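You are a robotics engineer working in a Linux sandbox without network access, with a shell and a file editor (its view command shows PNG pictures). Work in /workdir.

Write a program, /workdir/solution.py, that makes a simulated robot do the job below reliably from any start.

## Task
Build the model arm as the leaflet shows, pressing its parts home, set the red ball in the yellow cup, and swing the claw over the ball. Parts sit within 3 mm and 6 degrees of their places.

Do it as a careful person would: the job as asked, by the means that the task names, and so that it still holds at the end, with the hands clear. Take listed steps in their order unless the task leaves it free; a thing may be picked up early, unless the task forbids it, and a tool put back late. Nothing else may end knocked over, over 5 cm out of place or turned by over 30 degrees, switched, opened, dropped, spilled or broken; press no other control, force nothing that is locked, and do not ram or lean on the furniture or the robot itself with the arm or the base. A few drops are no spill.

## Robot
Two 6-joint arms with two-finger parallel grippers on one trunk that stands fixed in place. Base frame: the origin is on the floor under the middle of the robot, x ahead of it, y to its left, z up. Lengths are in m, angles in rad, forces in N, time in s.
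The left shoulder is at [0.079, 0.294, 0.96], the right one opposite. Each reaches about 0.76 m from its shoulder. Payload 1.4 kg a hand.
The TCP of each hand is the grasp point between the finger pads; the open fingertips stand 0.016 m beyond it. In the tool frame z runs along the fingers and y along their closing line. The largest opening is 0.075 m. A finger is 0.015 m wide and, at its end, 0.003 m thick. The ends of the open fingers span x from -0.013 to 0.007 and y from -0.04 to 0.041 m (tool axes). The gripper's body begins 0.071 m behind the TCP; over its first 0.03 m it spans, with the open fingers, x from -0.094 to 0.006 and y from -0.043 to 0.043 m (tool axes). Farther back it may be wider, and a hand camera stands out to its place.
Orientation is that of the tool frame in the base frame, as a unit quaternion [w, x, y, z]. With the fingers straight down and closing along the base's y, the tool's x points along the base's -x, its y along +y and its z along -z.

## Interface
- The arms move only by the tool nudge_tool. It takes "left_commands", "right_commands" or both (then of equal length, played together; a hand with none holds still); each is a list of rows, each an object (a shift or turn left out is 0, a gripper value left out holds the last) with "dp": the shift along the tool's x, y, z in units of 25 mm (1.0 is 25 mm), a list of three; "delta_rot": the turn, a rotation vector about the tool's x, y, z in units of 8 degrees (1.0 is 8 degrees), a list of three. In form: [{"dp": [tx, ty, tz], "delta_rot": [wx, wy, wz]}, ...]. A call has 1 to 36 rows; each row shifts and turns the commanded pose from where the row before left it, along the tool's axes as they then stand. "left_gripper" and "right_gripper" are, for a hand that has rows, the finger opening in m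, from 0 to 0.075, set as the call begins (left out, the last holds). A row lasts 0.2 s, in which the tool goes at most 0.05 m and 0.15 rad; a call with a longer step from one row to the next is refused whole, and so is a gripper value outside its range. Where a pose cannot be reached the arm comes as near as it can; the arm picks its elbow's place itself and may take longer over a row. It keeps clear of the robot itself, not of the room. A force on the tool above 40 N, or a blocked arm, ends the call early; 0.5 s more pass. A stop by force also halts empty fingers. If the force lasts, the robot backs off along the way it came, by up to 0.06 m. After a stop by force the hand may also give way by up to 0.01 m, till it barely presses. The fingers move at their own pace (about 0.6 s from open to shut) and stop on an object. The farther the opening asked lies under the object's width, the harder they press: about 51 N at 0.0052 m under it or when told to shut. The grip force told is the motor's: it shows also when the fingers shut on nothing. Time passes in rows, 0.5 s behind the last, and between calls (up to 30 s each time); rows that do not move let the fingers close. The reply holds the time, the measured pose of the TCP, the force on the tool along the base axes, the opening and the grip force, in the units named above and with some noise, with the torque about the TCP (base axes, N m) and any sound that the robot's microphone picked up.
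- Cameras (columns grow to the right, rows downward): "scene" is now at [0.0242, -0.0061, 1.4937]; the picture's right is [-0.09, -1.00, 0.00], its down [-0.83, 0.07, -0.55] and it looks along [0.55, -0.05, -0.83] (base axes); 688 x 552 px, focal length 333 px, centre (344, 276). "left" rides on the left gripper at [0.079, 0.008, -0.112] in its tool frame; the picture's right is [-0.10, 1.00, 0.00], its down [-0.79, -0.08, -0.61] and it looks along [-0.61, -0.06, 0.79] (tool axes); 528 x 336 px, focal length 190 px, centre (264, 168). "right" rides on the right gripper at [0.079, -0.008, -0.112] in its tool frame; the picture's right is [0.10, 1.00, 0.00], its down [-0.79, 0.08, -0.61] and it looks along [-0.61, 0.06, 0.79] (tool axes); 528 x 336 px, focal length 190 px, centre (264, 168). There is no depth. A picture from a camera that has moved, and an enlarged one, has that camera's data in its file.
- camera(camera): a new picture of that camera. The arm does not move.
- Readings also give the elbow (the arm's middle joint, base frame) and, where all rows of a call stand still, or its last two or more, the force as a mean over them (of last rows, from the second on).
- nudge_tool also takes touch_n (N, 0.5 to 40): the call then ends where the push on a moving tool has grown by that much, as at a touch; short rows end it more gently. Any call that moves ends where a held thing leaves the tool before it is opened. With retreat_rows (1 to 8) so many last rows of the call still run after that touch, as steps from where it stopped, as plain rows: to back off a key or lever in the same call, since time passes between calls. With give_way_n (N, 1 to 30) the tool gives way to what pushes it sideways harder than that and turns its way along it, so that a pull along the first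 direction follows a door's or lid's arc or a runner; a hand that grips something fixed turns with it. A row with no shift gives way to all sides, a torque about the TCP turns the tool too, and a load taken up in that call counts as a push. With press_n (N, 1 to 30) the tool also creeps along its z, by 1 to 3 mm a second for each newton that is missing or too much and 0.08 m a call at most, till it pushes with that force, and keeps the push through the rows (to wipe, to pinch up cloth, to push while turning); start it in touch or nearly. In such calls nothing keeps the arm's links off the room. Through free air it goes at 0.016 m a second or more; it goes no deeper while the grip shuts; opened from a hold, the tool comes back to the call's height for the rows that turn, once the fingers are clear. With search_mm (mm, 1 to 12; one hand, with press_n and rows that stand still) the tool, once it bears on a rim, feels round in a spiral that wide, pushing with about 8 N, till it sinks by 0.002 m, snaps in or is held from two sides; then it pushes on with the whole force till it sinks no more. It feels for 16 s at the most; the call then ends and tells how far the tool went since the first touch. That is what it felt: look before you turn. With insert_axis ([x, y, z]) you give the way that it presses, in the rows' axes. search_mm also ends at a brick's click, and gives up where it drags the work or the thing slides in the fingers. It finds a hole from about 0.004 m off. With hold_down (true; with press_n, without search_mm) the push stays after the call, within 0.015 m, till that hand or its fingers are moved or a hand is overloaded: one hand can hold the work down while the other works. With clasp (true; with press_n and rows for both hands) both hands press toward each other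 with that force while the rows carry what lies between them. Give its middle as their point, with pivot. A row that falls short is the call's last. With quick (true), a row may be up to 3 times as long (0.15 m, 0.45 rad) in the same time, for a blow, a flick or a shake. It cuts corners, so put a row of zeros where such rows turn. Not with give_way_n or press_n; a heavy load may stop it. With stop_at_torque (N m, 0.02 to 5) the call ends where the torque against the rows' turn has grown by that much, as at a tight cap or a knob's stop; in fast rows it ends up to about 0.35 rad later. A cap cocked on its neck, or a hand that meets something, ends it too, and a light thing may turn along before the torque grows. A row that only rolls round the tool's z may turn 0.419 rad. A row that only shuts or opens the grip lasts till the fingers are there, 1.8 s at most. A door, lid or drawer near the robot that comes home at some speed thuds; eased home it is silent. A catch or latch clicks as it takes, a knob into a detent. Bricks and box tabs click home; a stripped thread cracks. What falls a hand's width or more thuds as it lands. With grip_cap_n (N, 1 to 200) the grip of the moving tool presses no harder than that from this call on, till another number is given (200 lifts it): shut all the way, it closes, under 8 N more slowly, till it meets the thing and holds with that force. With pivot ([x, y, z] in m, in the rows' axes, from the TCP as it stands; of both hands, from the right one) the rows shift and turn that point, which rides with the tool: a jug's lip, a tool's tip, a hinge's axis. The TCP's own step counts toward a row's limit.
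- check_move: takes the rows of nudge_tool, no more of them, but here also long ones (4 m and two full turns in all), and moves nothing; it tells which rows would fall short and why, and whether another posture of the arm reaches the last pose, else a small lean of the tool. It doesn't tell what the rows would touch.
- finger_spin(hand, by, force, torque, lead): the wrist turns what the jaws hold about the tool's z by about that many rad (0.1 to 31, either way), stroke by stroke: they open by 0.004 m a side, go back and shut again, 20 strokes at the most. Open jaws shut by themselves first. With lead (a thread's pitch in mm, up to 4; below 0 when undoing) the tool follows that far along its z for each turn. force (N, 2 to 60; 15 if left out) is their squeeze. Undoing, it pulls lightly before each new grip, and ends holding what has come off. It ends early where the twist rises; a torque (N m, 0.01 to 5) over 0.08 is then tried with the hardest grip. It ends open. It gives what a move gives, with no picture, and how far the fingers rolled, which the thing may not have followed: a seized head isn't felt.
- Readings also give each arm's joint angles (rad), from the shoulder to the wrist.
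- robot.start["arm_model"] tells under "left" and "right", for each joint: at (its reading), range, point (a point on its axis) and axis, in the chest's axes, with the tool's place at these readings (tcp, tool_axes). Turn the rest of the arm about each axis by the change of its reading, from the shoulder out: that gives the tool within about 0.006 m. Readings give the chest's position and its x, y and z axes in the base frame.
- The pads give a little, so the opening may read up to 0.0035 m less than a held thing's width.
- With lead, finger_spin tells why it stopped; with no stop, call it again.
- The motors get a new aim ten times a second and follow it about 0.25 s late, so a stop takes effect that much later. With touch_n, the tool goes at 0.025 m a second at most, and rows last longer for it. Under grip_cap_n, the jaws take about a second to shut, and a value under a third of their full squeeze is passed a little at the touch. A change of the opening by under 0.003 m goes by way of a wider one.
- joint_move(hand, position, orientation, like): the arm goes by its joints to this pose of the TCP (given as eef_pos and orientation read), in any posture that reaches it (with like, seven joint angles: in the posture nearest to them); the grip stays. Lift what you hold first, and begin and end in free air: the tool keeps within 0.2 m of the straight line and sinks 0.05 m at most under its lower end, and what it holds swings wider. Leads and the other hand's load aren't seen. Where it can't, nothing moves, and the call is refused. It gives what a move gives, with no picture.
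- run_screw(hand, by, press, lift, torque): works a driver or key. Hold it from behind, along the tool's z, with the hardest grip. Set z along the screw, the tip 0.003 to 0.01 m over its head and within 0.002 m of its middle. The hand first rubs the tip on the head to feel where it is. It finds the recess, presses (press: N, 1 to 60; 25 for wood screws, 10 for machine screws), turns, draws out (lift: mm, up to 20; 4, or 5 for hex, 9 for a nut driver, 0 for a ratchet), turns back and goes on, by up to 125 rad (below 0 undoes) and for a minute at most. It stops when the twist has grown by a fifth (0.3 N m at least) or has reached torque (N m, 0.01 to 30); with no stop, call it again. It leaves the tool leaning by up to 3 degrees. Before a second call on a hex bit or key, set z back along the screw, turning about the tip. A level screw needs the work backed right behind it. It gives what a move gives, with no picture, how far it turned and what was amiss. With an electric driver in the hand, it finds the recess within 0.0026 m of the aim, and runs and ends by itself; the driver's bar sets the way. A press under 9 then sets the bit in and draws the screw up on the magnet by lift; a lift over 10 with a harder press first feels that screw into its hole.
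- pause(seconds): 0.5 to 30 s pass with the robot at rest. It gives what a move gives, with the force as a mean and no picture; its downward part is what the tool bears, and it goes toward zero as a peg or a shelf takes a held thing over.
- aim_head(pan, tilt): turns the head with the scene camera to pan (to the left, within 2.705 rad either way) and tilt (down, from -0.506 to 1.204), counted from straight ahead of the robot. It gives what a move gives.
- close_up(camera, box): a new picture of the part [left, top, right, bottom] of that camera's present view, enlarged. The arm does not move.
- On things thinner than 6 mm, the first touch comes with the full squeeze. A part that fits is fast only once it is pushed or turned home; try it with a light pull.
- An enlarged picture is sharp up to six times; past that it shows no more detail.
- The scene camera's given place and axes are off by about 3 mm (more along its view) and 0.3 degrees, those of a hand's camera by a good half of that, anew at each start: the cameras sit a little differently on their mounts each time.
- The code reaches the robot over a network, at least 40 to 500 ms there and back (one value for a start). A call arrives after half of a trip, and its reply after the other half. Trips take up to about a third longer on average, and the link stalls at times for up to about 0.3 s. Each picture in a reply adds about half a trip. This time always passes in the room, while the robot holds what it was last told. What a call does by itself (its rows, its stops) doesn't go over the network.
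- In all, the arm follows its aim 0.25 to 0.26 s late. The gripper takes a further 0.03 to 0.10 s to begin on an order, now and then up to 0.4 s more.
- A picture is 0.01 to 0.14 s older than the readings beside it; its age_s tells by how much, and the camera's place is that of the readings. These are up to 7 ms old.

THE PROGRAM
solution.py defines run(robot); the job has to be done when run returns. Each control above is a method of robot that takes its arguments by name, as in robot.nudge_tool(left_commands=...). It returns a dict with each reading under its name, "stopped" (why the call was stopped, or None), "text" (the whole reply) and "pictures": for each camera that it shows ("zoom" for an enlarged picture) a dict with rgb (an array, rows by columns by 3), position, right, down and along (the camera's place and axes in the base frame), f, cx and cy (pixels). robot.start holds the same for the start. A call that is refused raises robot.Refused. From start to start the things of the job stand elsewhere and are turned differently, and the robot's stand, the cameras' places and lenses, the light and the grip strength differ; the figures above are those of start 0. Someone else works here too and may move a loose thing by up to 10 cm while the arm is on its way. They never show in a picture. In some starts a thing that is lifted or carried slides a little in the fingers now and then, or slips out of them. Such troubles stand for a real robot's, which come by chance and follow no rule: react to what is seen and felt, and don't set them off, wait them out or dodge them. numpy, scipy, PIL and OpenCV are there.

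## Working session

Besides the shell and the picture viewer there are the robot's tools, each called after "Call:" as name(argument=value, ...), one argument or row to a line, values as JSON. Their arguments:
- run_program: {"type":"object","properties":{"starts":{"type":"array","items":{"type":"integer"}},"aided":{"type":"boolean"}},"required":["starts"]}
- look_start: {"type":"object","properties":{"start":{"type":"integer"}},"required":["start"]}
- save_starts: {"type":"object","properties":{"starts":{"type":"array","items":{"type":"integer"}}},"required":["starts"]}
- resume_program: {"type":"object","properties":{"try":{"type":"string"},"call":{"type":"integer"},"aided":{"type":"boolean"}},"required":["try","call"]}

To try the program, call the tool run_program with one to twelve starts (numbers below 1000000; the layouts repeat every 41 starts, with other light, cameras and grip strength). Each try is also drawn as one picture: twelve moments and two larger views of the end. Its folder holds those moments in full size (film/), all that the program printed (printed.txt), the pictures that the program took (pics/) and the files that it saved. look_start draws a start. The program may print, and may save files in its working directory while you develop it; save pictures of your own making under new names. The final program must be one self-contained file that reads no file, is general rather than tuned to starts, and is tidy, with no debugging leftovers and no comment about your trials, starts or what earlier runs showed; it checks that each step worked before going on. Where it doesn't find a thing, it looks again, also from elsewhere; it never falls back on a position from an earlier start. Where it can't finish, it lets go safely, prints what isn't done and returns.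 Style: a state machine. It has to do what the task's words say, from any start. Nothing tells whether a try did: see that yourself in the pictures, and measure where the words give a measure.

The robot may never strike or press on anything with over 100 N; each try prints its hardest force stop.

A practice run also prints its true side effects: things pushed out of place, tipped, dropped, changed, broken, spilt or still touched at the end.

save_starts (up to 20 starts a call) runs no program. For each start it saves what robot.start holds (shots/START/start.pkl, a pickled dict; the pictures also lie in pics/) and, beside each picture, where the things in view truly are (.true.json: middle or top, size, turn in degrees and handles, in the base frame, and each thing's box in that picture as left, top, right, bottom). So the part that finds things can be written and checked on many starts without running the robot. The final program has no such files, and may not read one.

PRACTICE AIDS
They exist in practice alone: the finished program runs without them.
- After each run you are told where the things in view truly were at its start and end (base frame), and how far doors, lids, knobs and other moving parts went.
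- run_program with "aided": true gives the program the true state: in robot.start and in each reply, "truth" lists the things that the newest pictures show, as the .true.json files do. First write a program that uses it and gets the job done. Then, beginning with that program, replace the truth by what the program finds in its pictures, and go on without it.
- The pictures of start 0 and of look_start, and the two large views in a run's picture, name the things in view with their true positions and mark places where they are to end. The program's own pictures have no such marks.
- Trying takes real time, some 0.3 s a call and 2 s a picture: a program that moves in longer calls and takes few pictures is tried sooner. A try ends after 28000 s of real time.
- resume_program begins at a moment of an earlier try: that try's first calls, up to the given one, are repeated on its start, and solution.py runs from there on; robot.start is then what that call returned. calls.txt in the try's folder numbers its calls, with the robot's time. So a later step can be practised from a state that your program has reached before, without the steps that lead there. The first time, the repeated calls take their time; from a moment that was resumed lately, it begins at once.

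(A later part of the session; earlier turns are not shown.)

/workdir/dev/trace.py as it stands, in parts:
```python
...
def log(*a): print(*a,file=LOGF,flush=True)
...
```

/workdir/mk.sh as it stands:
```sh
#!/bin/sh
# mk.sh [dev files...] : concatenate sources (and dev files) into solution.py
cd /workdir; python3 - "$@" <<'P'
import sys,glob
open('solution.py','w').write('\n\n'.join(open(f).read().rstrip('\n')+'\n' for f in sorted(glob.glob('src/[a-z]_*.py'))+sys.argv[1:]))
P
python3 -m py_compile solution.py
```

```bash
cd /workdir
mkdir -p bak && cp -r src bak/src016; wc -l runs/016_start*/log.txt; du -sh runs/016_start3; df -h . | tail -1; grep -v '^  ' runs/016_start3/log.txt | cut -c1-150 | head -90
```

```text
  4282 runs/016_start3/log.txt
  3405 runs/016_start8/log.txt
  7687 total
155M	runs/016_start3
/dev/vda        252G  2.4G   79G   3% /
== 0 call 0 BEGIN  
== 0 call 3 SURVEY  
== 0 call 12 PICK cup R(337,-73,5)t0/g58 c0.2 route 0.4
== 56 call 24 MOUNT cup R(404,-413,14)t1/g58 c0.0 route 0.0
== 86 call 46 INSPECT  
>> The cup is in place, seen 0.7 mm from its seat.
== 86 call 47 PICK blue R(458,146,5)t40/g75 c0.4 route 2.9
== 108 call 58 MOUNT blue R(350,-329,14)t39/g75 c0.1 route 0.1
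== 146 call 83 INSPECT  
>> The blue motor is in place, seen 0.3 mm from its seat.
== 146 call 84 PICK controller L(427,235,5)t40/g66 c0.1 route 2.8
== 174 call 96 MOUNT controller L(394,-180,14)t39/g58 c2.6 route 2.6
== 235 call 140 INSPECT  
>> The controller is in place, seen 0.7 mm from its seat.
== 235 call 141 PICK orange R(409,139,5)t30/g75 c0.2 route 2.3
== 274 call 157 MOUNT orange R(397,-254,26)t30/g75 c0.2 route 0.2
== 357 call 220 INSPECT  
>> The orange motor is in place, seen 1.1 mm from its seat.
== 357 call 221 PICK strut L(460,60,5)t50/g38 c0.3 route 2.7
== 386 call 235 MOUNT strut L(397,-253,58)t49/g38 c0.8 route 0.8
== 426 call 263 INSPECT  
>> The strut is in place, seen 0.9 mm from its seat.
== 426 call 264 PICK boom L(328,197,5)t0/g38 c0.4 route 4.7
== 448 call 274 STAGE boom L(350,115,5)t0/g38 c0.9 route 4.7
== 470 call 285 PICK boom R(351,114,5)t10/g38 c0.8 route 1.0
== 502 call 300 MOUNT boom R(418,-267,133)t10/g38 c0.1 route 0.1
== 546 call 329 INSPECT  
>> The boom is in place, seen 1.9 mm from its seat.
== 546 call 330 PICK weight R(350,14,5)t0/g48 c0.7 route 0.9
== 574 call 341 MOUNT weight R(377,-238,148)t0/g48 c0.2 route 0.2
== 672 call 415 INSPECT  
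>> The lower counterweight is in place, seen 1.5 mm from its seat.
== 672 call 416 PICK weight R(259,50,-0)t0/g48 c0.7 route 1.0
== 700 call 430 MOUNT weight R(378,-238,159)t1/g48 c0.2 route 0.2
!! Trouble: the upper counterweight does not go home
>> Trouble: the upper counterweight does not go home.
== 885 call 574 RECOVER  
== 887 call 575 SURVEY  
== 892 call 586 MOUNT weight R(378,-238,159)t5/g48 c0.0 route 0.0
!! Trouble: the upper counterweight does not go home
>> Trouble: the upper counterweight does not go home.
== 1168 call 795 RECOVER  
== 1170 call 796 SURVEY  
== 1174 call 807 MOUNT weight R(378,-238,159)t7/g48 c0.0 route 0.0
!! Trouble: the upper counterweight does not go home
>> Trouble: the upper counterweight does not go home.
== 1436 call 1006 RECOVER  
== 1438 call 1007 SURVEY  
== 1442 call 1018 MOUNT weight R(378,-238,159)t8/g48 c0.0 route 0.0
== 1546 call 1089 INSPECT  
>> The upper counterweight is in place, seen 1.1 mm from its seat.
== 1546 call 1090 PICK green R(277,-284,-0)t10/g45 c0.2 route 0.3
== 1572 call 1102 MOUNT green R(433,-282,148)t10/g45 c0.1 route 0.1
== 1721 call 1221 INSPECT  
>> The green motor is in place, seen 1.5 mm from its seat.
== 1721 call 1222 PICK jaw R(442,-68,57)t20/g42 c0.1 route 1.7
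== 1747 call 1234 MOUNT jaw R(532,-341,147)t23/g42 c0.8 route 0.8
!! Trouble: the left jaw does not go home
>> Trouble: the left jaw does not go home.
== 1944 call 1396 RECOVER  
== 1946 call 1397 SURVEY  
== 1950 call 1408 MOUNT jaw R(533,-340,147)t24/g42 c0.5 route 0.5
== 2010 call 1444 INSPECT  
>> The left jaw is in place, seen 1.1 mm from its seat.
== 2010 call 1445 PICK jaw L(428,-36,18)t5/g24L c1.8 route 8.9
== 2037 call 1458 HAND_OVER jaw L(355,0,130)t56/g18 c0.0 R(355,0,130)t39/g42 c0.0 route 5.6
== 2077 call 1477 MOUNT jaw R(519,-359,148)t19/g42 c0.8 route 0.8
!! Trouble: the right jaw does not go home
>> Trouble: the right jaw does not go home.
== 2289 call 1645 RECOVER  
== 2291 call 1646 SURVEY  
== 2297 call 1657 MOUNT jaw R(524,-353,147)t21/g42 c0.5 route 0.5
!! Trouble: the right jaw does not go home
>> Trouble: the right jaw does not go home.
== 2529 call 1833 RECOVER  
== 2531 call 1834 SURVEY  
== 2537 call 1845 MOUNT jaw R(524,-353,147)t19/g42 c0.6 route 0.6
== 2783 call 2029 INSPECT  
>> The right jaw is in place, seen 1.3 mm from its seat.
== 2783 call 2030 PICK ball R(405,-513,-0)t0/g70 c0.0 route 0.0
== 2806 call 2043 MOUNT ball R(404,-413,30)t1/g70 c0.0 route 0.0
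== 2832 call 2062 INSPECT  
>> The ball is in place, seen 0.5 mm from its seat.
== 2832 call 2063 SWING  R(419,-266,133)t10/g38 c0.0 route 0.2
== 2870 call 2083 VERIFY  
== 2870 call 2083 SURVEY  
>> The model is built, the ball is in its cup, and the claw is 0.1 deg off it.
```

View /workdir/runs/016_start3/film.png

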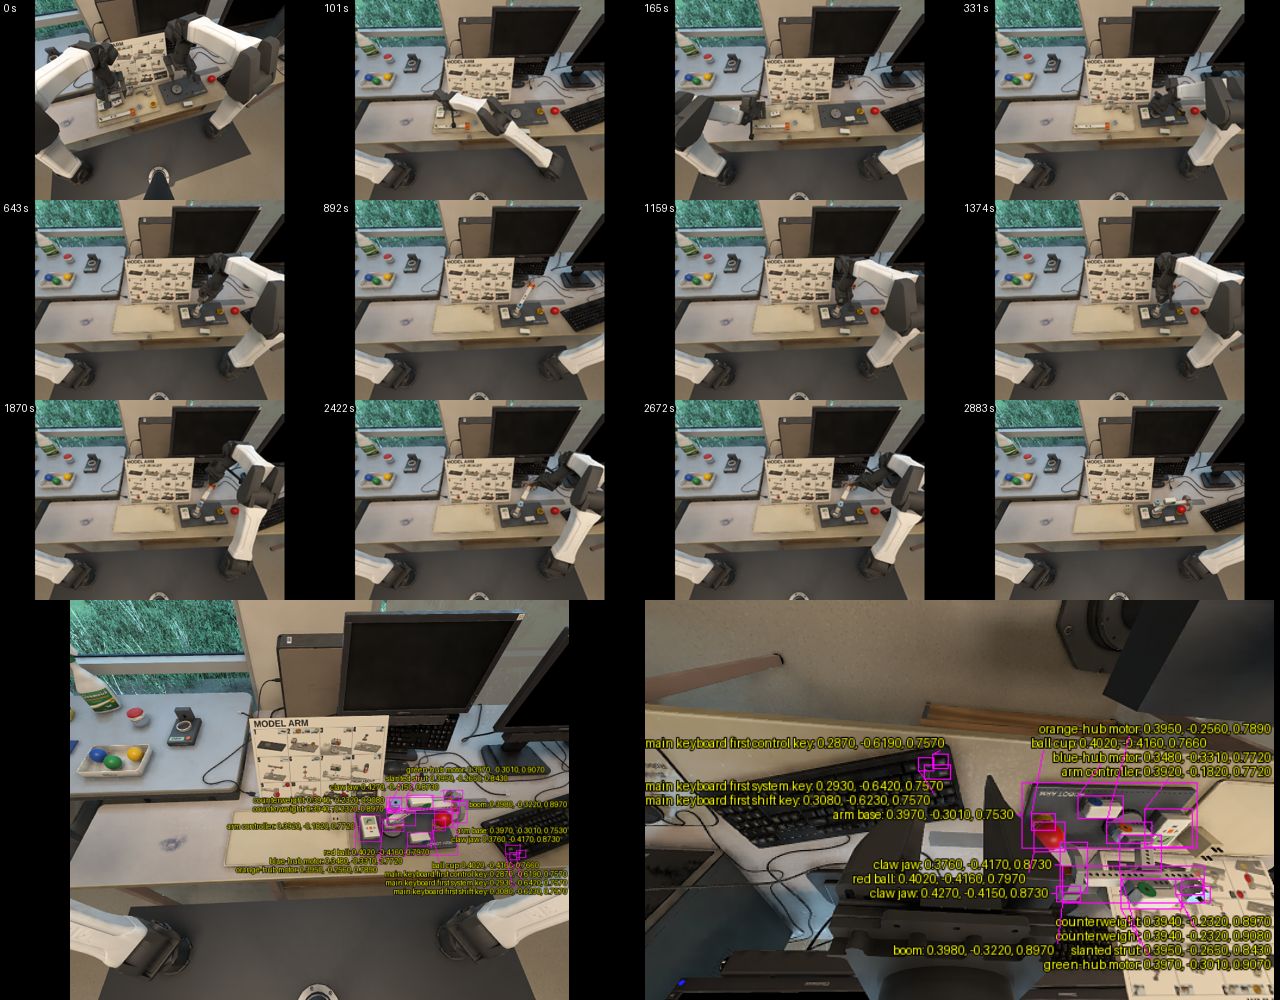

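```bash
cd /workdir; sed -n '/^== 0 call 12 PICK/,/^== 146 call 84/p' runs/016_start3/log.txt | cut -c1-170; head -30 runs/016_start3/calls.txt | cut -c1-150; ls runs/016_start3/pics | wc -l
```

```text
== 0 call 12 PICK cup R(337,-73,5)t0/g58 c0.2 route 0.4
   42 r travel<pick<pick n24 at [332.3 -75.  869.9] miss [4.2 1.0 4.0 | -0.4 -1.4 -0.2] w58.0 F [-0.1, -1.7, -0.1] 
     fit#0/0 find_self 15 [-0.8 -3.9 -1.3 | 0.3 1.9 0.7] m0.86 n755
     fit#0/1 find_part cup [-0.0 -0.0 0.1 | -0.1 -0.1 -0.2] m0.93 n160
   45 r go<pick<pick n7 at [337.8 -72.2 796.2] miss [-1.3 -1.8 -2.2 | -0.2 0.5 0.1] w58.0 F [0.3, 1.7, 2.3] 
     fit#1/2 find_self 15 [0.0 0.7 0.6 | -0.2 -0.1 -1.1] m0.74 n324
     fit#1/3 find_part cup [0.1 0.2 -0.3 | 0.2 -0.1 -0.4] m0.87 n167
   47 r go<pick<pick n5 at [337.6 -73.9 772.5] miss [-1.0 0.0 -8.8 | 0.2 0.0 0.3] w57.8 F [-2.3, 0.7, 7.6] 
     fit#2/4 find_self 15 [-0.1 -0.6 0.7 | -0.3 0.1 -0.0] m0.76 n275
     fit#2/5 find_part cup [0.3 0.4 -0.7 | 0.0 -0.0 0.0] m0.91 n170
   49 r trim<pick<pick n2 at [338.  -74.7 770.5] miss [-1.0 1.2 -7.5 | 1.1 1.1 -0.2] w58.0 F [-6.5, -4.5, 10.8] 
   51 r trim<pick<pick n2 at [338.2 -75.  770. ] miss [-1.1 1.4 -7.1 | 0.9 1.1 -0.1] w57.9 F [-9.2, -3.2, 12.9] 
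   52 r trim<pick<pick n2 at [338.3 -75.1 770. ] miss [-1.3 1.6 -7.0 | 1.0 1.0 -0.1] w57.8 F [-9.0, -3.0, 13.9] 
   54 r shut_on<pick<pick n1 at [341.5 -77.  765.7]  w38.8 F [-7.8, -3.3, 12.2] 
   56 r pick<pick n8 at [341.2 -77.4 805.5] miss [0.2 0.4 2.1 | -0.1 0.0 -0.0] w38.8 F [-0.3, 0.5, -3.3] 
     fit#3/6 find_load cup [0.4 -1.0 -2.7 | 1.0 0.1 -0.1] m0.91 n161
== 56 call 24 MOUNT cup R(404,-413,14)t1/g58 c0.0 route 0.0
   61 r travel<hover<fit_part n16 at [ 399.  -416.9  816.5] miss [4.4 4.6 9.1 | -0.4 -1.7 0.4] w38.8 F [-4.7, 2.5, 0.8] 
     fit#4/7 find_load cup [0.1 -0.0 -0.5 | 0.1 0.1 -0.1] m0.97 n161
     fit#4/8 find_self 2 [0.6 -2.2 0.9 | -0.2 0.4 0.7] m0.82 n256
     fit#4/9 find_model turntable [0.0 0.0 0.0 | 0.0 0.0 0.0] m0.00 n0
    seat: part is off [-5.9 -1.9 39.5 | 0.8 1.4 -0.0] swing 54.9 grip [0.2 1.0 3.1 | -1.0 0.4 0.1]
   64 r go<align<fit_part n5 at [ 409.  -415.8  784. ] miss [-2.9 2.7 6.0 | 0.5 0.5 0.4] w38.8 F [0.6, 0.0, 2.6] 
     fit#5/10 find_load cup [-0.1 0.1 0.2 | -0.0 -0.1 0.1] m0.98 n162
     fit#5/11 find_self 2 [1.5 -1.0 -0.3 | -0.1 -0.2 0.1] m0.79 n149
     fit#5/12 find_model turntable [0.0 0.0 0.0 | 0.0 0.0 0.0] m0.00 n0
    seat: part is off [4.6 -2.3 8.3 | -0.6 -1.3 -0.0] swing 54.9 grip [0.3 0.9 2.9 | -0.9 0.5 0.1]
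   66 r line_up<align<fit_part n2 at [ 405.4 -412.3  790.1] miss [0.5 -0.9 -0.8 | -0.3 0.0 0.1] w38.8 F [2.5, -1.8, -1.9] 
   67 r line_up<align<fit_part n2 at [ 411.6 -414.1  789.3] miss [-5.4 0.7 0.7 | 0.4 1.3 -0.6] w38.8 F [1.7, -0.6, -0.4] 
   68 r line_up<align<fit_part n2 at [ 406.9 -413.9  789.9] miss [-0.5 0.6 0.2 | 0.2 0.1 -0.1] w38.8 F [2.9, -1.0, -1.4] 
   69 r line_up<align<fit_part n2 at [ 404.9 -413.2  790.3] miss [1.3 0.0 -0.3 | -0.1 -0.2 0.2] w38.8 F [3.5, -1.8, -0.5] 
     fit#6/13 find_load cup [-0.0 0.1 0.0 | 0.1 0.2 -0.0] m0.99 n162
     fit#6/14 find_self 2 [-0.2 0.8 0.0 | 0.2 0.1 0.0] m0.79 n143
     fit#6/15 find_model turntable [0.0 0.0 0.0 | 0.0 0.0 0.0] m0.00 n0
    seat: part is off [2.3 -0.7 14.4 | -0.4 -0.9 0.0] swing 54.9 grip [0.3 0.8 2.9 | -1.0 0.3 0.1]
   71 r line_up<align<fit_part n2 at [ 405.9 -413.9  790. ] miss [0.4 0.5 -0.0 | 0.0 0.0 0.1] w38.8 F [-0.3, 1.1, -0.2] 
   72 r line_up<align<fit_part n2 at [ 407.4 -413.5  789.7] miss [-1.2 0.1 0.3 | 0.1 0.2 -0.1] w38.8 F [1.2, -0.4, 0.2] 
   74 r line_up<align<fit_part n2 at [ 406.8 -413.8  789.9] miss [-0.5 0.5 0.0 | 0.1 0.2 0.1] w38.8 F [2.3, -0.1, -1.0] 
   75 r line_up<align<fit_part n2 at [ 404.2 -413.1  790.2] miss [2.1 -0.3 -0.2 | -0.1 -0.6 0.0] w38.8 F [-1.7, 0.9, -0.9] 
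     fit#7/16 find_load cup [-0.0 0.1 0.1 | 0.0 -0.1 -0.1] m0.99 n162
     fit#7/17 find_self 2 [-0.8 -0.4 0.3 | -0.1 0.1 -0.1] m0.83 n135
     fit#7/18 find_model turntable [0.0 0.0 0.0 | 0.0 0.0 0.0] m0.00 n0
    seat: part is off [1.8 -0.1 14.3 | -0.2 -0.9 0.0] swing 54.9 grip [0.4 0.8 2.8 | -1.0 0.4 0.2]
   77 r line_up<align<fit_part n2 at [ 406.  -413.4  790.1] miss [0.3 -0.0 -0.4 | -0.1 0.0 -0.2] w38.8 F [-0.1, 0.4, -0.2] 
     fit#8/19 find_load cup [0.1 0.1 -0.2 | -0.2 -0.0 -0.0] m0.98 n163
     fit#8/20 find_self 2 [0.7 0.4 0.1 | -0.0 -0.1 0.0] m0.84 n133
     fit#8/21 find_model turntable [0.0 0.0 0.0 | 0.0 0.0 0.0] m0.00 n0
    seat: part is off [2.7 -0.5 13.8 | -0.5 -1.1 -0.0] swing 54.9 grip [0.3 0.6 2.9 | -0.8 0.5 0.2]
   79 r push_home<fit_part<mount n2 at [ 402.4 -412.3  782.6] miss [-0.9 0.5 -1.7 | 0.1 0.3 0.1] w38.8 F [-3.0, 0.1, 2.9] 
   80 r press<_pr<push_home n2 at [ 403.8 -413.5  776.6] miss [-0.5 0.8 1.0 | 0.1 0.1 0.1] w38.8 F [-3.4, 1.9, 2.6] 
      press 0 N part-point [ 0.4 -0.8  0.8]
   82 r press<_pr<push_home n2 at [ 404.1 -413.5  775.7] miss [-0.8 0.8 0.1 | 0.1 0.3 0.1] w38.8 F [2.1, -1.6, 6.4] ['heard: snap']
      press 0 N part-point [ 0.8 -0.8 -0.1]
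   83 r relax<let_go<fit_part n2 at [ 403.8 -413.8  775.9]  w38.8 F [-0.7, 1.5, 0.0] 
   84 r let_go<fit_part<mount n1 at [ 403.9 -413.4  775.9]  w57.7 F [0.0, -0.1, 0.0] 
   86 r go<fit_part<mount n8 at [ 403.2 -412.5  824.6] miss [1.0 -0.3 1.3 | 0.0 -0.0 -0.1] w57.7 F [-0.6, -0.2, -3.0] 
== 86 call 46 INSPECT  
     fit#9/22 find_self 3 [-0.2 -0.5 -0.2 | 0.1 0.1 0.3] m0.88 n318
     fit#9/23 find_model turntable [0.0 0.0 0.0 | 0.0 0.0 0.0] m0.00 n0
     fit#9/24 inspect cup [0.0 -0.1 0.7 | -0.1 -0.9 -0.1] m0.99 n163
     fit#9/25 inspect cup [0.0 -0.1 0.6 | -0.1 -0.9 -0.1] m0.99 n163
     fit#9/26 inspect cup [0.0 -0.1 0.7 | -0.1 -0.9 -0.1] m0.99 n162
>> The cup is in place, seen 0.7 mm from its seat.
== 86 call 47 PICK blue R(458,146,5)t40/g75 c0.4 route 2.9
   94 r travel<pick<pick n22 at [405.9 149.7 855.1] miss [4.5 -3.5 3.0 | 0.5 -0.8 -1.5] w75.0 F [-2.6, -3.8, -0.1] 
     fit#10/27 find_self 15 [0.5 0.7 5.7 | 0.8 0.1 0.1] m0.84 n847
     fit#10/28 find_part blue [-0.3 -0.0 -0.0 | -0.6 0.0 0.2] m0.80 n135
   97 r go<pick<pick n6 at [443.8 147.  793.1] miss [-2.9 -0.5 -3.7 | -0.6 0.1 0.3] w75.0 F [-4.2, -6.8, 1.4] 
     fit#11/29 find_self 15 [-0.1 -0.0 1.4 | 0.0 -0.1 -0.1] m0.80 n587
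     fit#11/30 find_part blue [0.4 -0.1 -0.1 | 0.3 1.0 -0.5] m0.96 n72
   99 r trim<pick<pick n2 at [443.6 147.3 791.8] miss [-1.9 -0.9 -1.7 | -0.5 0.6 0.3] w75.0 F [1.6, 1.6, 0.7] 
   101 r go<pick<pick n5 at [450.7 145.2 764.6] miss [2.2 1.2 -1.0 | 0.1 -0.6 -0.1] w75.0 F [-6.4, -8.8, 0.7] 
     fit#12/31 find_self 15 [0.2 0.5 0.4 | 0.1 -0.1 0.1] m0.77 n530
     fit#12/32 find_part blue [-0.4 -0.0 0.0 | 0.5 -0.3 0.4] m0.88 n50
   103 r trim<pick<pick n2 at [452.4 147.  765. ] miss [0.2 -0.8 -1.0 | 0.1 0.2 -0.2] w75.0 F [-0.6, 0.9, -0.2] 
   105 r shut_on<pick<pick n1 at [453.9 147.8 765.5]  w59.2 F [-2.9, -3.9, 0.1] 
   108 r pick<pick n8 at [452.7 144.2 797.7] miss [1.1 3.6 9.7 | 0.8 -0.9 0.0] w59.2 F [0.5, -0.5, -3.7] 
     fit#13/33 find_load blue [-1.1 -0.5 -1.5 | -0.3 -0.7 -0.2] m0.74 n218
== 108 call 58 MOUNT blue R(350,-329,14)t39/g75 c0.1 route 0.1
   116 r travel<hover<fit_part n30 at [ 347.5 -328.3  826.8] miss [-1.4 0.2 -0.4 | 0.1 -0.3 0.7] w59.2 F [-0.7, 1.2, 1.9] 
     fit#14/34 find_load blue [-0.0 -0.0 -0.0 | -0.0 0.0 -0.3] m0.90 n218
     fit#14/35 find_self 3 [-1.2 0.3 0.7 | -0.1 0.6 0.3] m0.81 n1209
     fit#14/36 find_model turntable [-0.0 0.0 -0.0 | 0.0 -0.0 -0.8] m0.95 n265
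    seat: part is off [2.4 -0.6 51.6 | -0.0 -0.3 -1.4] swing 54.1 grip [-0.6 1.1 1.5 | -0.7 0.4 0.5]
   119 r go<align<fit_part n6 at [ 346.8 -328.2  787.1] miss [2.9 -0.5 3.1 | 0.2 -0.5 0.6] w59.2 F [1.0, 0.6, 2.8] 
     fit#15/37 find_load blue [-0.2 -0.0 0.1 | -0.0 0.1 -0.1] m0.89 n219
     fit#15/38 find_self 3 [-1.0 -0.1 1.0 | -0.1 0.2 -0.0] m0.80 n709
     fit#15/39 find_model turntable [-0.0 0.0 -0.0 | 0.0 -0.0 -0.8] m0.88 n157
    seat: part is off [2.8 -0.5 12.2 | -0.4 -1.0 -0.5] swing 53.4 grip [-0.6 1.3 1.4 | -0.6 0.4 0.6]
   121 r line_up<align<fit_part n2 at [ 351.3 -328.7  794.8] miss [-1.7 0.1 -5.1 | 0.3 0.7 -0.2] w59.2 F [0.2, 1.3, -4.3] 
   122 r line_up<align<fit_part n2 at [ 347.8 -328.6  786.7] miss [1.7 -0.1 3.0 | -0.3 -0.6 -0.0] w59.2 F [-1.6, 1.0, 1.4] 
     fit#16/40 find_load blue [0.0 -0.0 -0.0 | -0.0 0.0 0.1] m0.89 n219
     fit#16/41 find_self 3 [0.2 0.1 0.2 | -0.0 0.0 -0.0] m0.80 n643
     fit#16/42 find_model turntable [-0.0 0.0 -0.0 | 0.0 -0.0 0.2] m0.85 n158
    seat: part is off [3.2 -0.5 13.0 | 0.1 -1.2 -0.1] swing 53.6 grip [-0.6 1.3 1.5 | -0.5 0.4 0.6]
   124 r line_up<align<fit_part n2 at [ 349.9 -329.4  791.4] miss [-0.4 0.7 -1.6 | 0.2 0.3 -0.1] w59.2 F [0.4, -2.2, -4.2] 
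   126 r line_up<align<fit_part n2 at [ 349.7 -327.2  791. ] miss [1.1 -1.7 0.8 | 0.3 -0.6 -0.1] w59.2 F [-0.9, -0.8, -1.6] 
   127 r line_up<align<fit_part n2 at [ 352.4 -329.3  792.8] miss [-1.6 0.4 -0.9 | 0.4 0.5 0.2] w59.2 F [-0.2, 1.0, -0.1] 
   128 r line_up<align<fit_part n2 at [ 352.6 -329.4  793.2] miss [-1.8 0.5 -1.3 | -0.3 0.5 -0.1] w59.2 F [0.2, 2.0, -1.6] 
     fit#17/43 find_load blue [0.1 -0.0 -0.0 | -0.0 -0.2 -0.0] m0.87 n218
     fit#17/44 find_self 3 [0.1 -0.1 0.0 | -0.0 -0.0 0.1] m0.78 n816
     fit#17/45 find_model turntable [-0.0 0.0 -0.0 | 0.0 -0.0 0.8] m0.83 n193
    seat: part is off [7.5 -1.3 18.8 | -0.1 -2.6 -0.0] swing 54.4 grip [-0.6 1.2 1.5 | -0.7 0.4 0.6]
   130 r line_up<align<fit_part n2 at [ 349.  -329.3  791. ] miss [1.4 0.4 0.4 | -0.1 -0.3 0.1] w59.2 F [-1.2, -0.6, -1.0] 
   132 r line_up<align<fit_part n2 at [ 349.9 -330.4  791.4] miss [0.7 1.5 0.5 | 0.3 -0.3 0.1] w59.2 F [-0.4, -0.5, 0.1] 
   133 r line_up<align<fit_part n2 at [ 350.5 -328.9  791.5] miss [0.2 0.0 0.3 | 0.1 -0.1 -0.2] w59.2 F [-0.5, -1.6, -0.1] 
     fit#18/46 find_load blue [0.1 0.0 -0.1 | 0.1 0.0 -0.0] m0.86 n219
     fit#18/47 find_self 3 [-0.3 0.3 -0.2 | 0.0 0.1 0.0] m0.80 n725
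     fit#18/48 find_model turntable [-0.0 0.0 -0.0 | 0.0 -0.0 0.1] m0.86 n172
    seat: part is off [5.3 -0.9 17.4 | -0.4 -1.9 0.1] swing 54.5 grip [-0.6 1.1 1.5 | -0.7 0.4 0.6]
   135 r push_home<fit_part<mount n2 at [ 345.5 -326.6  782.6] miss [-0.9 -1.3 -1.1 | 0.0 0.3 -0.3] w59.2 F [-2.6, -0.3, 2.6] 
   136 r press<_pr<push_home n2 at [ 345.5 -328.7  777.8] miss [0.7 0.5 -0.2 | 0.2 -0.3 0.1] w59.2 F [-1.4, 1.1, 1.8] 
      press 0 N part-point [-0.8 -0.5  3.3]
   137 r press<_pr<push_home n2 at [ 346.1 -328.8  775.3] miss [0.1 0.7 -0.9 | -0.1 -0.0 0.3] w59.2 F [-1.8, 0.4, 4.9] 
      press 0 N part-point [-0.1 -0.6  0.8]
   139 r press<_pr<push_home n2 at [ 346.  -328.5  775.3] miss [0.1 0.3 -0.9 | 0.0 0.1 0.3] w59.2 F [-1.5, -1.2, 4.8] 
      press 0 N part-point [-0.2 -0.3  0.9]
   140 r press<_pr<push_home n2 at [ 346.1 -328.3  775.1] miss [0.1 0.1 -0.7 | -0.1 0.0 0.1] w59.2 F [-5.3, -0.6, 6.1] 
      press 2 N part-point [-0.1 -0.1  0.7]
   141 r press<_pr<push_home n2 at [ 345.9 -328.4  774.4] miss [0.2 0.3 -0.1 | 0.1 -0.1 -0.1] w59.2 F [-3.9, -1.0, 7.7] ['heard: snap']
      press 4 N part-point [-0.3 -0.3  0. ]
   142 r relax<let_go<fit_part n2 at [ 345.9 -328.1  774.3]  w59.2 F [-2.6, 0.2, 1.1] 
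   144 r let_go<fit_part<mount n1 at [ 346.  -327.6  774.4]  w74.9 F [0.7, 0.8, -0.8] 
   146 r go<fit_part<mount n7 at [ 335.3 -329.2  823.6] miss [-8.1 0.5 -6.0 | 0.5 1.9 -0.3] w74.9 F [0.9, 1.0, -3.7] 
== 146 call 83 INSPECT  
     fit#19/49 find_self 4 [0.4 -0.4 -0.4 | -0.1 -0.0 -0.0] m0.83 n1312
     fit#19/50 find_model turntable [-0.0 0.0 -0.0 | 0.0 -0.0 0.3] m0.89 n255
     fit#19/51 inspect blue [-0.3 0.0 -0.1 | -0.3 0.3 0.2] m0.83 n240
     fit#19/52 inspect blue [-0.3 -0.0 -0.1 | -0.3 0.3 0.2] m0.83 n240
     fit#19/53 inspect blue [3.5 0.9 5.7 | 0.4 0.2 -0.7] m0.15 n241
>> The blue motor is in place, seen 0.3 mm from its seat.
== 146 call 84 PICK controller L(427,235,5)t40/g66 c0.1 route 2.8
1 2.0 s joint_move
2 3.8 s joint_move
3 5.3 s aim_head
4 5.7 s camera
5 6.3 s close_up
6 6.8 s close_up
7 7.3 s close_up
8 7.9 s close_up
9 8.4 s close_up
10 9.0 s close_up
11 9.6 s close_up
12 10.1 s close_up
13 41.7 s nudge_tool
14 42.1 s close_up
15 44.8 s nudge_tool
16 45.1 s close_up
17 47.4 s nudge_tool
18 47.7 s close_up
19 49.3 s nudge_tool
20 50.6 s nudge_tool
21 51.8 s nudge_tool
22 53.7 s nudge_tool
23 56.1 s nudge_tool
24 56.5 s close_up
25 61.1 s nudge_tool
26 61.5 s close_up
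27 63.7 s nudge_tool
28 64.0 s close_up
29 65.6 s nudge_tool
30 66.8 s nudge_tool
998
```

```bash
cd /workdir && sed -n '/^== 574 call 341 MOUNT/,/^== 885 call/p' runs/016_start3/log.txt | grep -v 'line_up<' | cut -c1-150 | head -150
```

```text
== 574 call 341 MOUNT weight R(377,-238,148)t0/g48 c0.2 route 0.2
   580 r travel<hover<fit_part n13 at [ 378.7 -237.5  980. ] miss [-0.1 -0.0 -2.9 | 0.3 0.7 -0.3] w28.1 F [5.3, 0.7, 1.1] 
     fit#83/242 find_load weight [0.4 -0.2 0.3 | 1.5 1.9 0.0] m0.63 n105
     fit#83/243 find_self 5 [-4.6 -3.9 -2.8 | -0.5 0.8 0.2] m0.95 n1013
     fit#83/244 find_model 4 [-0.0 -0.0 0.0 | 0.0 -0.0 -0.1] m0.62 n318
     fit#83/245 find_seat boom [-0.5 -1.2 0.9 | 0.0 -0.2 0.4] m0.91 n164
    seat: part is off [5.2 6.1 76.1 | 1.7 0.7 -0.0] swing 51.4 grip [0.7 1.2 0.6 | 0.7 -2.5 0.0]
   583 r go<align<fit_part n7 at [ 377.1 -239.5  941.5] miss [0.9 1.0 0.2 | -0.4 -0.4 0.2] w27.9 F [6.3, 0.5, 1.0] 
     fit#84/246 find_load weight [-0.2 0.4 0.7 | -0.1 0.8 0.0] m0.60 n106
     fit#84/247 find_self 5 [-0.4 -0.6 -0.4 | -0.0 -0.0 0.2] m0.92 n996
     fit#84/248 find_model 4 [0.0 -0.0 0.0 | 0.0 -0.0 -0.3] m0.64 n346
     fit#84/249 find_seat boom [-0.3 -0.9 1.2 | -0.1 -0.2 0.5] m0.86 n128
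    seat: part is off [0.4 2.3 35.3 | 0.6 0.2 -0.0] swing 51.1 grip [1.1 1.2 -0.1 | 1.4 -2.9 -0.0]
     fit#85/250 find_load weight [0.1 0.2 -0.5 | -1.7 -0.4 -0.0] m0.64 n107
     fit#85/251 find_self 5 [0.1 -1.1 -0.2 | -0.1 0.0 -0.1] m0.90 n971
     fit#85/252 find_model 4 [0.0 -0.0 0.0 | 0.0 -0.0 -0.0] m0.60 n354
     fit#85/253 find_seat boom [-0.3 -0.9 1.4 | -0.1 -0.3 0.5] m0.81 n132
    seat: part is off [2.0 2.0 34.2 | -1.8 -0.7 -0.0] swing 51.1 grip [1.2 1.0 0.4 | 2.0 -1.3 -0.0]
     fit#86/254 find_load weight [0.1 0.0 0.0 | -0.2 0.5 -0.0] m0.68 n106
     fit#86/255 find_self 5 [-0.5 0.8 -0.2 | 0.1 0.1 0.2] m0.92 n982
     fit#86/256 find_model 4 [0.0 -0.0 0.0 | 0.0 -0.0 0.5] m0.69 n357
     fit#86/257 find_seat boom [-0.2 -0.3 1.4 | -0.1 -0.3 0.1] m0.86 n134
    seat: part is off [2.1 1.7 35.2 | -0.3 -0.2 0.0] swing 51.6 grip [1.2 0.9 0.4 | 2.5 -1.4 -0.0]
     fit#87/258 find_load weight [-0.0 0.1 0.4 | 0.4 0.7 0.1] m0.65 n107
     fit#87/259 find_self 5 [-0.1 -0.8 -0.1 | -0.1 0.1 -0.2] m0.92 n983
     fit#87/260 find_model 4 [0.0 -0.0 0.0 | 0.0 -0.0 -0.1] m0.66 n388
     fit#87/261 find_seat boom [-0.2 -0.6 1.4 | -0.1 -0.3 0.2] m0.86 n133
    seat: part is off [1.0 2.3 35.9 | 0.4 0.4 -0.0] swing 51.5 grip [1.3 0.9 -0.0 | 2.8 -2.2 -0.1]
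   604 r push_home<fit_part<mount n2 at [ 378.  -239.3  932. ] miss [1.1 0.8 0.5 | 0.1 -0.5 0.1] w27.9 F [-2.0, -0.3, 0.4] 
   606 r press<_pr<push_home n2 at [ 377.3 -239.8  927.4] miss [0.7 1.2 -0.4 | 0.0 0.2 -0.2] w27.9 F [4.3, 1.0, 0.7] 
      press 0 N part-point [-0.7 -1.2 20.8]
   607 r press<_pr<push_home n2 at [ 376.9 -239.5  918.8] miss [1.1 0.9 3.6 | 0.1 -0.5 0.3] w27.8 F [0.2, -2.0, 1.2] 
      press 0 N part-point [-1.3 -0.9 12.3]
   608 r press<_pr<push_home n2 at [ 376.5 -239.7  911.9] miss [1.5 1.1 1.9 | 0.1 -0.5 0.2] w27.8 F [0.5, -1.5, 2.3] 
      press 0 N part-point [-1.7 -1.1  5.3]
   609 r press<_pr<push_home n2 at [ 376.7 -239.7  906.8] miss [1.3 1.2 0.1 | 0.1 -0.5 0.0] w27.8 F [0.0, -2.2, 5.7] 
      press 0 N part-point [-1.5 -1.2  0.2]
   611 r press<_pr<push_home n2 at [ 376.5 -239.7  907.2] miss [1.5 1.1 -0.6 | 0.1 -0.1 -0.0] w27.8 F [5.7, -3.0, 1.1] 
      press 0 N part-point [-1.6 -1.1  0.6]
   612 r press<_pr<push_home n2 at [ 376.6 -239.5  907. ] miss [1.4 1.0 -0.5 | 0.0 -0.2 -0.0] w27.8 F [-5.9, -3.1, 1.3] 
      press 2 N part-point [-1.5 -1.   0.5]
   613 r press<_pr<push_home n2 at [ 376.9 -239.4  906.8] miss [1.1 0.9 -0.2 | 0.1 -0.4 -0.0] w27.8 F [-5.7, -2.5, 3.9] 
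      press 4 N part-point [-1.3 -0.9  0.2]
   614 r press<_pr<push_home n2 at [ 376.7 -239.6  906.8] miss [1.3 1.1 -0.3 | 0.2 -0.2 0.2] w27.8 F [5.4, -2.4, 5.6] 
      press 6 N part-point [-1.4 -1.1  0.3]
   616 r press<_pr<push_home n2 at [ 376.8 -239.7  906.4] miss [1.2 1.2 0.1 | 0.3 -0.7 0.1] w27.8 F [-5.1, -2.2, 8.8] 
      press 8 N part-point [-1.4 -1.2 -0.1]
   617 r press<_pr<push_home n2 at [ 376.5 -239.7  906.6] miss [1.5 1.2 -0.1 | 0.2 -0.3 -0.0] w27.8 F [5.9, -2.3, 9.6] 
      press 10 N part-point [-1.7 -1.2  0.1]
   618 r press<_pr<push_home n2 at [ 376.8 -239.8  906.4] miss [1.3 1.2 0.2 | 0.3 -0.2 0.0] w27.8 F [-3.5, -1.8, 13.6] 
      press 12 N part-point [-1.4 -1.3 -0.2]
     fit#88/262 find_load weight [-0.4 0.2 0.2 | -0.4 -0.8 0.0] m0.79 n94
     fit#88/263 find_self 5 [-0.4 -1.3 -0.8 | -0.1 0.2 0.1] m0.90 n849
     fit#88/264 find_model 4 [0.0 -0.0 0.0 | 0.0 -0.0 -0.5] m0.70 n411
     fit#88/265 find_seat boom [-0.1 -0.1 0.9 | -0.1 -0.5 -0.4] m0.78 n113
    seat: part is off [-0.4 0.5 1.2 | -0.6 -0.4 -0.0] swing 51.0 grip [1.7 1.1 -0.2 | 2.4 -1.4 -0.1]
   622 r go<fit_part<mount n8 at [ 377.1 -239.   942.2] miss [1.0 1.6 -1.3 | 0.1 0.1 0.2] w27.8 F [-0.5, -0.5, -3.4] 
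     fit#89/266 find_load weight [0.4 -0.0 -0.0 | 0.3 0.9 -0.0] m0.71 n108
     fit#89/267 find_self 5 [-0.8 1.0 -0.2 | 0.1 0.1 0.3] m0.92 n929
     fit#89/268 find_model 4 [0.0 -0.0 0.0 | 0.0 -0.0 -0.5] m0.75 n452
     fit#89/269 find_seat boom [-0.3 -0.2 1.2 | -0.1 -0.3 -0.1] m0.84 n136
    seat: part is off [-0.0 0.5 36.1 | -0.5 0.2 -0.0] swing 50.5 grip [1.5 0.9 -0.2 | 2.9 -2.2 -0.1]
     fit#90/270 find_load weight [0.0 -0.3 -0.0 | 1.1 0.4 0.0] m0.66 n109
     fit#90/271 find_self 5 [0.4 -1.5 -0.2 | -0.2 -0.0 -0.3] m0.91 n893
     fit#90/272 find_model 4 [0.0 -0.0 0.0 | 0.0 -0.0 -0.2] m0.70 n477
     fit#90/273 find_seat boom [-0.3 -0.6 1.3 | -0.1 -0.3 0.2] m0.87 n180
    seat: part is off [1.6 4.0 36.8 | 1.5 -0.0 -0.0] swing 50.2 grip [1.2 1.0 -0.1 | 2.5 -3.4 -0.1]
     fit#91/274 find_load weight [-0.0 0.2 -0.5 | -1.4 -1.4 -0.1] m0.74 n107
     fit#91/275 find_self 5 [-0.2 -0.4 -0.2 | 0.0 0.1 0.1] m0.92 n899
     fit#91/276 find_model 4 [-0.0 -0.0 0.0 | 0.0 -0.0 0.3] m0.70 n487
     fit#91/277 find_seat boom [-0.1 -0.4 1.1 | -0.1 -0.3 -0.1] m0.86 n181
    seat: part is off [1.9 0.9 35.5 | -1.6 -1.6 0.0] swing 50.6 grip [1.4 0.9 0.4 | 2.4 -1.4 -0.0]
     fit#92/278 find_load weight [-0.0 0.0 0.3 | 0.2 0.6 0.0] m0.69 n106
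     fit#92/279 find_self 5 [-0.0 -0.3 -0.2 | -0.0 0.0 0.0] m0.92 n892
     fit#92/280 find_model 4 [0.0 -0.0 0.0 | 0.0 -0.0 -0.2] m0.73 n463
     fit#92/281 find_seat boom [-0.2 -0.2 1.4 | -0.1 -0.2 -0.1] m0.84 n183
    seat: part is off [2.3 0.5 36.4 | -0.1 -1.1 0.0] swing 50.4 grip [1.4 0.9 0.1 | 2.8 -2.0 -0.1]
     fit#93/282 find_load weight [0.0 0.1 -0.3 | -0.8 -0.6 -0.1] m0.74 n107
     fit#93/283 find_self 5 [-0.3 0.2 0.0 | 0.1 0.1 0.0] m0.92 n861
     fit#93/284 find_model 4 [-0.0 -0.0 0.0 | 0.0 -0.0 0.0] m0.72 n446
     fit#93/285 find_seat boom [-0.3 -0.2 1.3 | -0.1 -0.3 -0.1] m0.84 n179
    seat: part is off [2.2 0.9 36.4 | -0.7 -1.6 0.0] swing 50.4 grip [1.4 0.9 0.4 | 2.9 -1.0 -0.0]
   650 r push_home<fit_part<mount n2 at [ 377.3 -239.4  930.8] miss [0.3 1.7 2.1 | 0.3 -0.4 0.1] w27.8 F [-2.5, -1.4, -0.1] 
   652 r press<_pr<push_home n2 at [ 377.5 -238.9  923.8] miss [0.7 1.1 2.1 | 0.3 -0.5 0.0] w27.8 F [6.6, -1.4, 0.9] 
      press 0 N part-point [-0.9 -1.1 16.8]
   653 r press<_pr<push_home n2 at [ 377.1 -239.2  919.7] miss [1.1 1.3 -0.8 | 0.2 -0.1 0.0] w27.8 F [6.2, -2.3, 0.3] 
      press 0 N part-point [-1.2 -1.3 12.7]
   654 r press<_pr<push_home n2 at [ 377.3 -239.   915.1] miss [0.9 1.2 -0.4 | 0.2 -0.3 -0.0] w27.8 F [0.5, -2.5, 1.8] 
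      press 0 N part-point [-1.  -1.2  8.1]
   655 r press<_pr<push_home n2 at [ 377.3 -239.   910.1] miss [0.9 1.2 -0.0 | 0.2 -0.4 -0.0] w28.1 F [-0.1, -2.3, 2.5] 
      press 0 N part-point [-1.1 -1.2  3.2]
   657 r press<_pr<push_home n2 at [ 377.4 -238.9  906.8] miss [0.8 1.0 0.2 | 0.2 -0.4 -0.0] w28.1 F [-0.1, -2.7, 2.0] 
      press 0 N part-point [-1.  -1.  -0.2]
   658 r press<_pr<push_home n2 at [ 377.3 -238.9  906.7] miss [0.9 1.0 0.2 | 0.1 -0.3 -0.0] w28.1 F [3.8, -1.6, 0.9] 
      press 0 N part-point [-1.1 -1.  -0.2]
   659 r press<_pr<push_home n2 at [ 377.3 -238.8  906.6] miss [1.0 1.0 0.3 | 0.1 -0.2 -0.0] w28.1 F [5.2, -1.5, 2.6] 
      press 2 N part-point [-1.1 -1.  -0.3]
   660 r press<_pr<push_home n2 at [ 377.3 -238.7  906.7] miss [0.9 0.9 0.3 | 0.1 -0.2 -0.0] w28.1 F [-1.5, -2.1, -0.6] 
      press 4 N part-point [-1.  -0.9 -0.3]
   662 r press<_pr<push_home n2 at [ 377.4 -238.7  906.5] miss [0.8 0.9 0.5 | 0.1 -0.2 -0.1] w28.1 F [-6.1, -1.2, 4.2] 
      press 6 N part-point [-1.  -0.9 -0.4]
   663 r press<_pr<push_home n2 at [ 377.4 -238.7  906.6] miss [0.8 0.9 0.4 | 0.2 -0.4 -0.1] w28.1 F [-0.1, -3.2, 2.0] 
      press 8 N part-point [-1.  -0.9 -0.4]
   664 r press<_pr<push_home n2 at [ 377.1 -239.2  906.4] miss [1.1 1.4 0.6 | 0.2 0.2 -0.1] w28.1 F [5.7, -1.6, 9.2] 
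      press 10 N part-point [-1.1 -1.4 -0.6]
   666 r press<_pr<push_home n2 at [ 377.3 -239.2  906. ] miss [0.9 1.4 0.9 | 0.2 -0.5 -0.1] w28.0 F [-4.2, -1.8, 10.0] 
      press 12 N part-point [-1.1 -1.4 -0.9]
     fit#94/286 find_load weight [-0.3 0.1 0.4 | 0.3 -0.1 0.1] m0.76 n95
     fit#94/287 find_self 5 [-0.5 -1.0 -0.9 | -0.1 0.2 0.0] m0.90 n853
     fit#94/288 find_model 4 [0.0 -0.0 0.0 | 0.0 -0.0 -0.6] m0.71 n413
     fit#94/289 find_seat boom [-0.3 0.0 1.1 | -0.2 -0.5 -0.4] m0.77 n151
    seat: part is off [-0.1 0.3 0.5 | 0.2 0.6 -0.0] swing 49.8 grip [1.7 1.0 0.0 | 2.5 -1.2 -0.1]
   668 r relax<let_go<fit_part n2 at [ 378.1 -239.1  907.1]  w28.0 F [-2.9, -1.3, -0.1] 
   669 r let_go<fit_part<mount n1 at [ 378.  -238.7  907.3]  w48.2 F [-1.0, -0.7, 0.0] 
   672 r go<fit_part<mount n8 at [ 377.8 -239.5  956.8] miss [-1.2 0.4 0.5 | 0.0 0.1 0.1] w48.2 F [-0.2, 1.2, -3.1] 
== 672 call 415 INSPECT  
     fit#95/290 find_self 5 [-0.9 -0.2 -0.6 | -0.1 0.1 -0.0] m0.91 n928
     fit#95/291 find_model 5 [0.0 -0.0 0.0 | 0.0 0.0 0.2] m0.61 n494
     fit#95/292 inspect weight [-0.2 -0.0 1.5 | -0.7 -0.1 -0.0] m0.91 n108
     fit#95/293 inspect weight [-0.2 -0.0 1.5 | -0.7 -0.1 -0.0] m0.91 n108
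     fit#95/294 inspect weight [-0.2 -0.0 1.5 | -0.7 -0.0 0.0] m0.92 n108
>> The lower counterweight is in place, seen 1.5 mm from its seat.
== 672 call 416 PICK weight R(259,50,-0)t0/g48 c0.7 route 1.0
   683 r travel<pick<pick n16 at [254.9  49.9 866.5] miss [3.9 -1.3 0.9 | -0.0 0.1 -0.1] w48.2 F [-2.8, -5.3, 0.8] 
     fit#96/295 find_self 15 [-1.6 4.7 -0.6 | 0.7 0.2 0.2] m0.90 n183
     fit#96/296 find_part weight [-0.1 0.1 -0.4 | -0.5 0.3 0.2] m0.93 n106
   686 r go<pick<pick n7 at [256.6  46.9 786.1] miss [2.4 2.1 0.9 | 0.3 -0.3 -0.4] w48.2 F [-1.5, 0.1, 2.0] 
     fit#97/297 find_self 15 [-0.5 1.1 0.9 | 0.2 0.0 0.4] m0.68 n179
     fit#97/298 find_self 15 [-0.5 1.1 1.0 | 0.2 0.0 0.4] m0.68 n179
     fit#97/299 find_part weight [-0.1 0.1 -0.3 | 0.4 0.5 0.0] m0.81 n117
   688 r trim<pick<pick n2 at [257.   48.3 784.1] miss [2.2 0.6 2.5 | 0.6 -0.5 -0.1] w48.2 F [0.7, 1.2, -1.6] 
   689 r trim<pick<pick n2 at [260.3  48.1 784.8] miss [-1.1 0.8 1.9 | -0.1 -0.2 0.3] w48.2 F [0.0, 0.9, -1.7] 
   691 r go<pick<pick n5 at [260.3  50.  763.3] miss [-1.4 -1.1 -6.5 | -0.1 0.0 0.1] w48.0 F [1.6, 0.5, 4.7] 
     fit#98/300 find_self 15 [-0.1 0.5 0.5 | 0.1 -0.0 0.2] m0.66 n177
     fit#98/301 find_self 15 [-0.1 0.5 0.5 | 0.1 -0.0 0.2] m0.66 n177
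     fit#98/302 find_part weight [-0.0 0.1 -0.1 | 0.3 0.1 0.3] m0.74 n117
   693 r trim<pick<pick n2 at [257.4  48.3 758.3] miss [1.5 0.5 -1.5 | 0.2 -0.6 0.2] w48.0 F [2.1, 4.3, 2.4] 
   694 r trim<pick<pick n2 at [257.   48.3 757.9] miss [2.0 0.5 -1.3 | 0.2 -0.4 0.1] w48.2 F [2.0, 4.4, 3.7] 
   696 r trim<pick<pick n2 at [257.5  47.9 757.7] miss [1.4 1.0 -1.0 | 0.1 -0.4 -0.1] w48.2 F [1.6, 5.6, 4.6] 
   698 r shut_on<pick<pick n1 at [262.6  45.5 757.2]  w28.7 F [1.5, 2.9, 4.3] 
   700 r pick<pick n8 at [266.4  47.9 798.2] miss [-3.8 -2.4 1.1 | -0.9 0.3 0.2] w28.7 F [0.2, -0.2, -3.1] 
     fit#99/303 find_load weight [2.4 0.7 -1.2 | 0.7 1.0 -0.0] m0.71 n102
== 700 call 430 MOUNT weight R(378,-238,159)t1/g48 c0.2 route 0.2
   705 r travel<hover<fit_part n15 at [ 374.1 -242.4  978.5] miss [2.5 1.5 -1.1 | 0.1 0.4 -0.3] w28.7 F [4.5, 2.4, 1.7] 
     fit#100/304 find_load weight [-0.2 0.4 0.4 | -2.0 -0.1 -0.0] m0.54 n103
     fit#100/305 find_load weight [-0.1 0.3 0.9 | -2.8 -0.4 -0.1] m0.55 n103
     fit#100/306 find_load weight [-0.1 0.3 0.9 | -2.8 -0.4 -0.1] m0.55 n103
     fit#100/307 find_load weight [-0.8 2.0 -0.2 | -9.4 -2.1 -0.2] m0.39 n106
     fit#100/308 find_load weight [-0.1 0.2 -0.5 | 0.2 0.6 0.1] m0.53 n101
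     fit#100/309 find_load weight [-0.2 0.4 0.9 | -3.1 -0.5 -0.1] m0.57 n107
```

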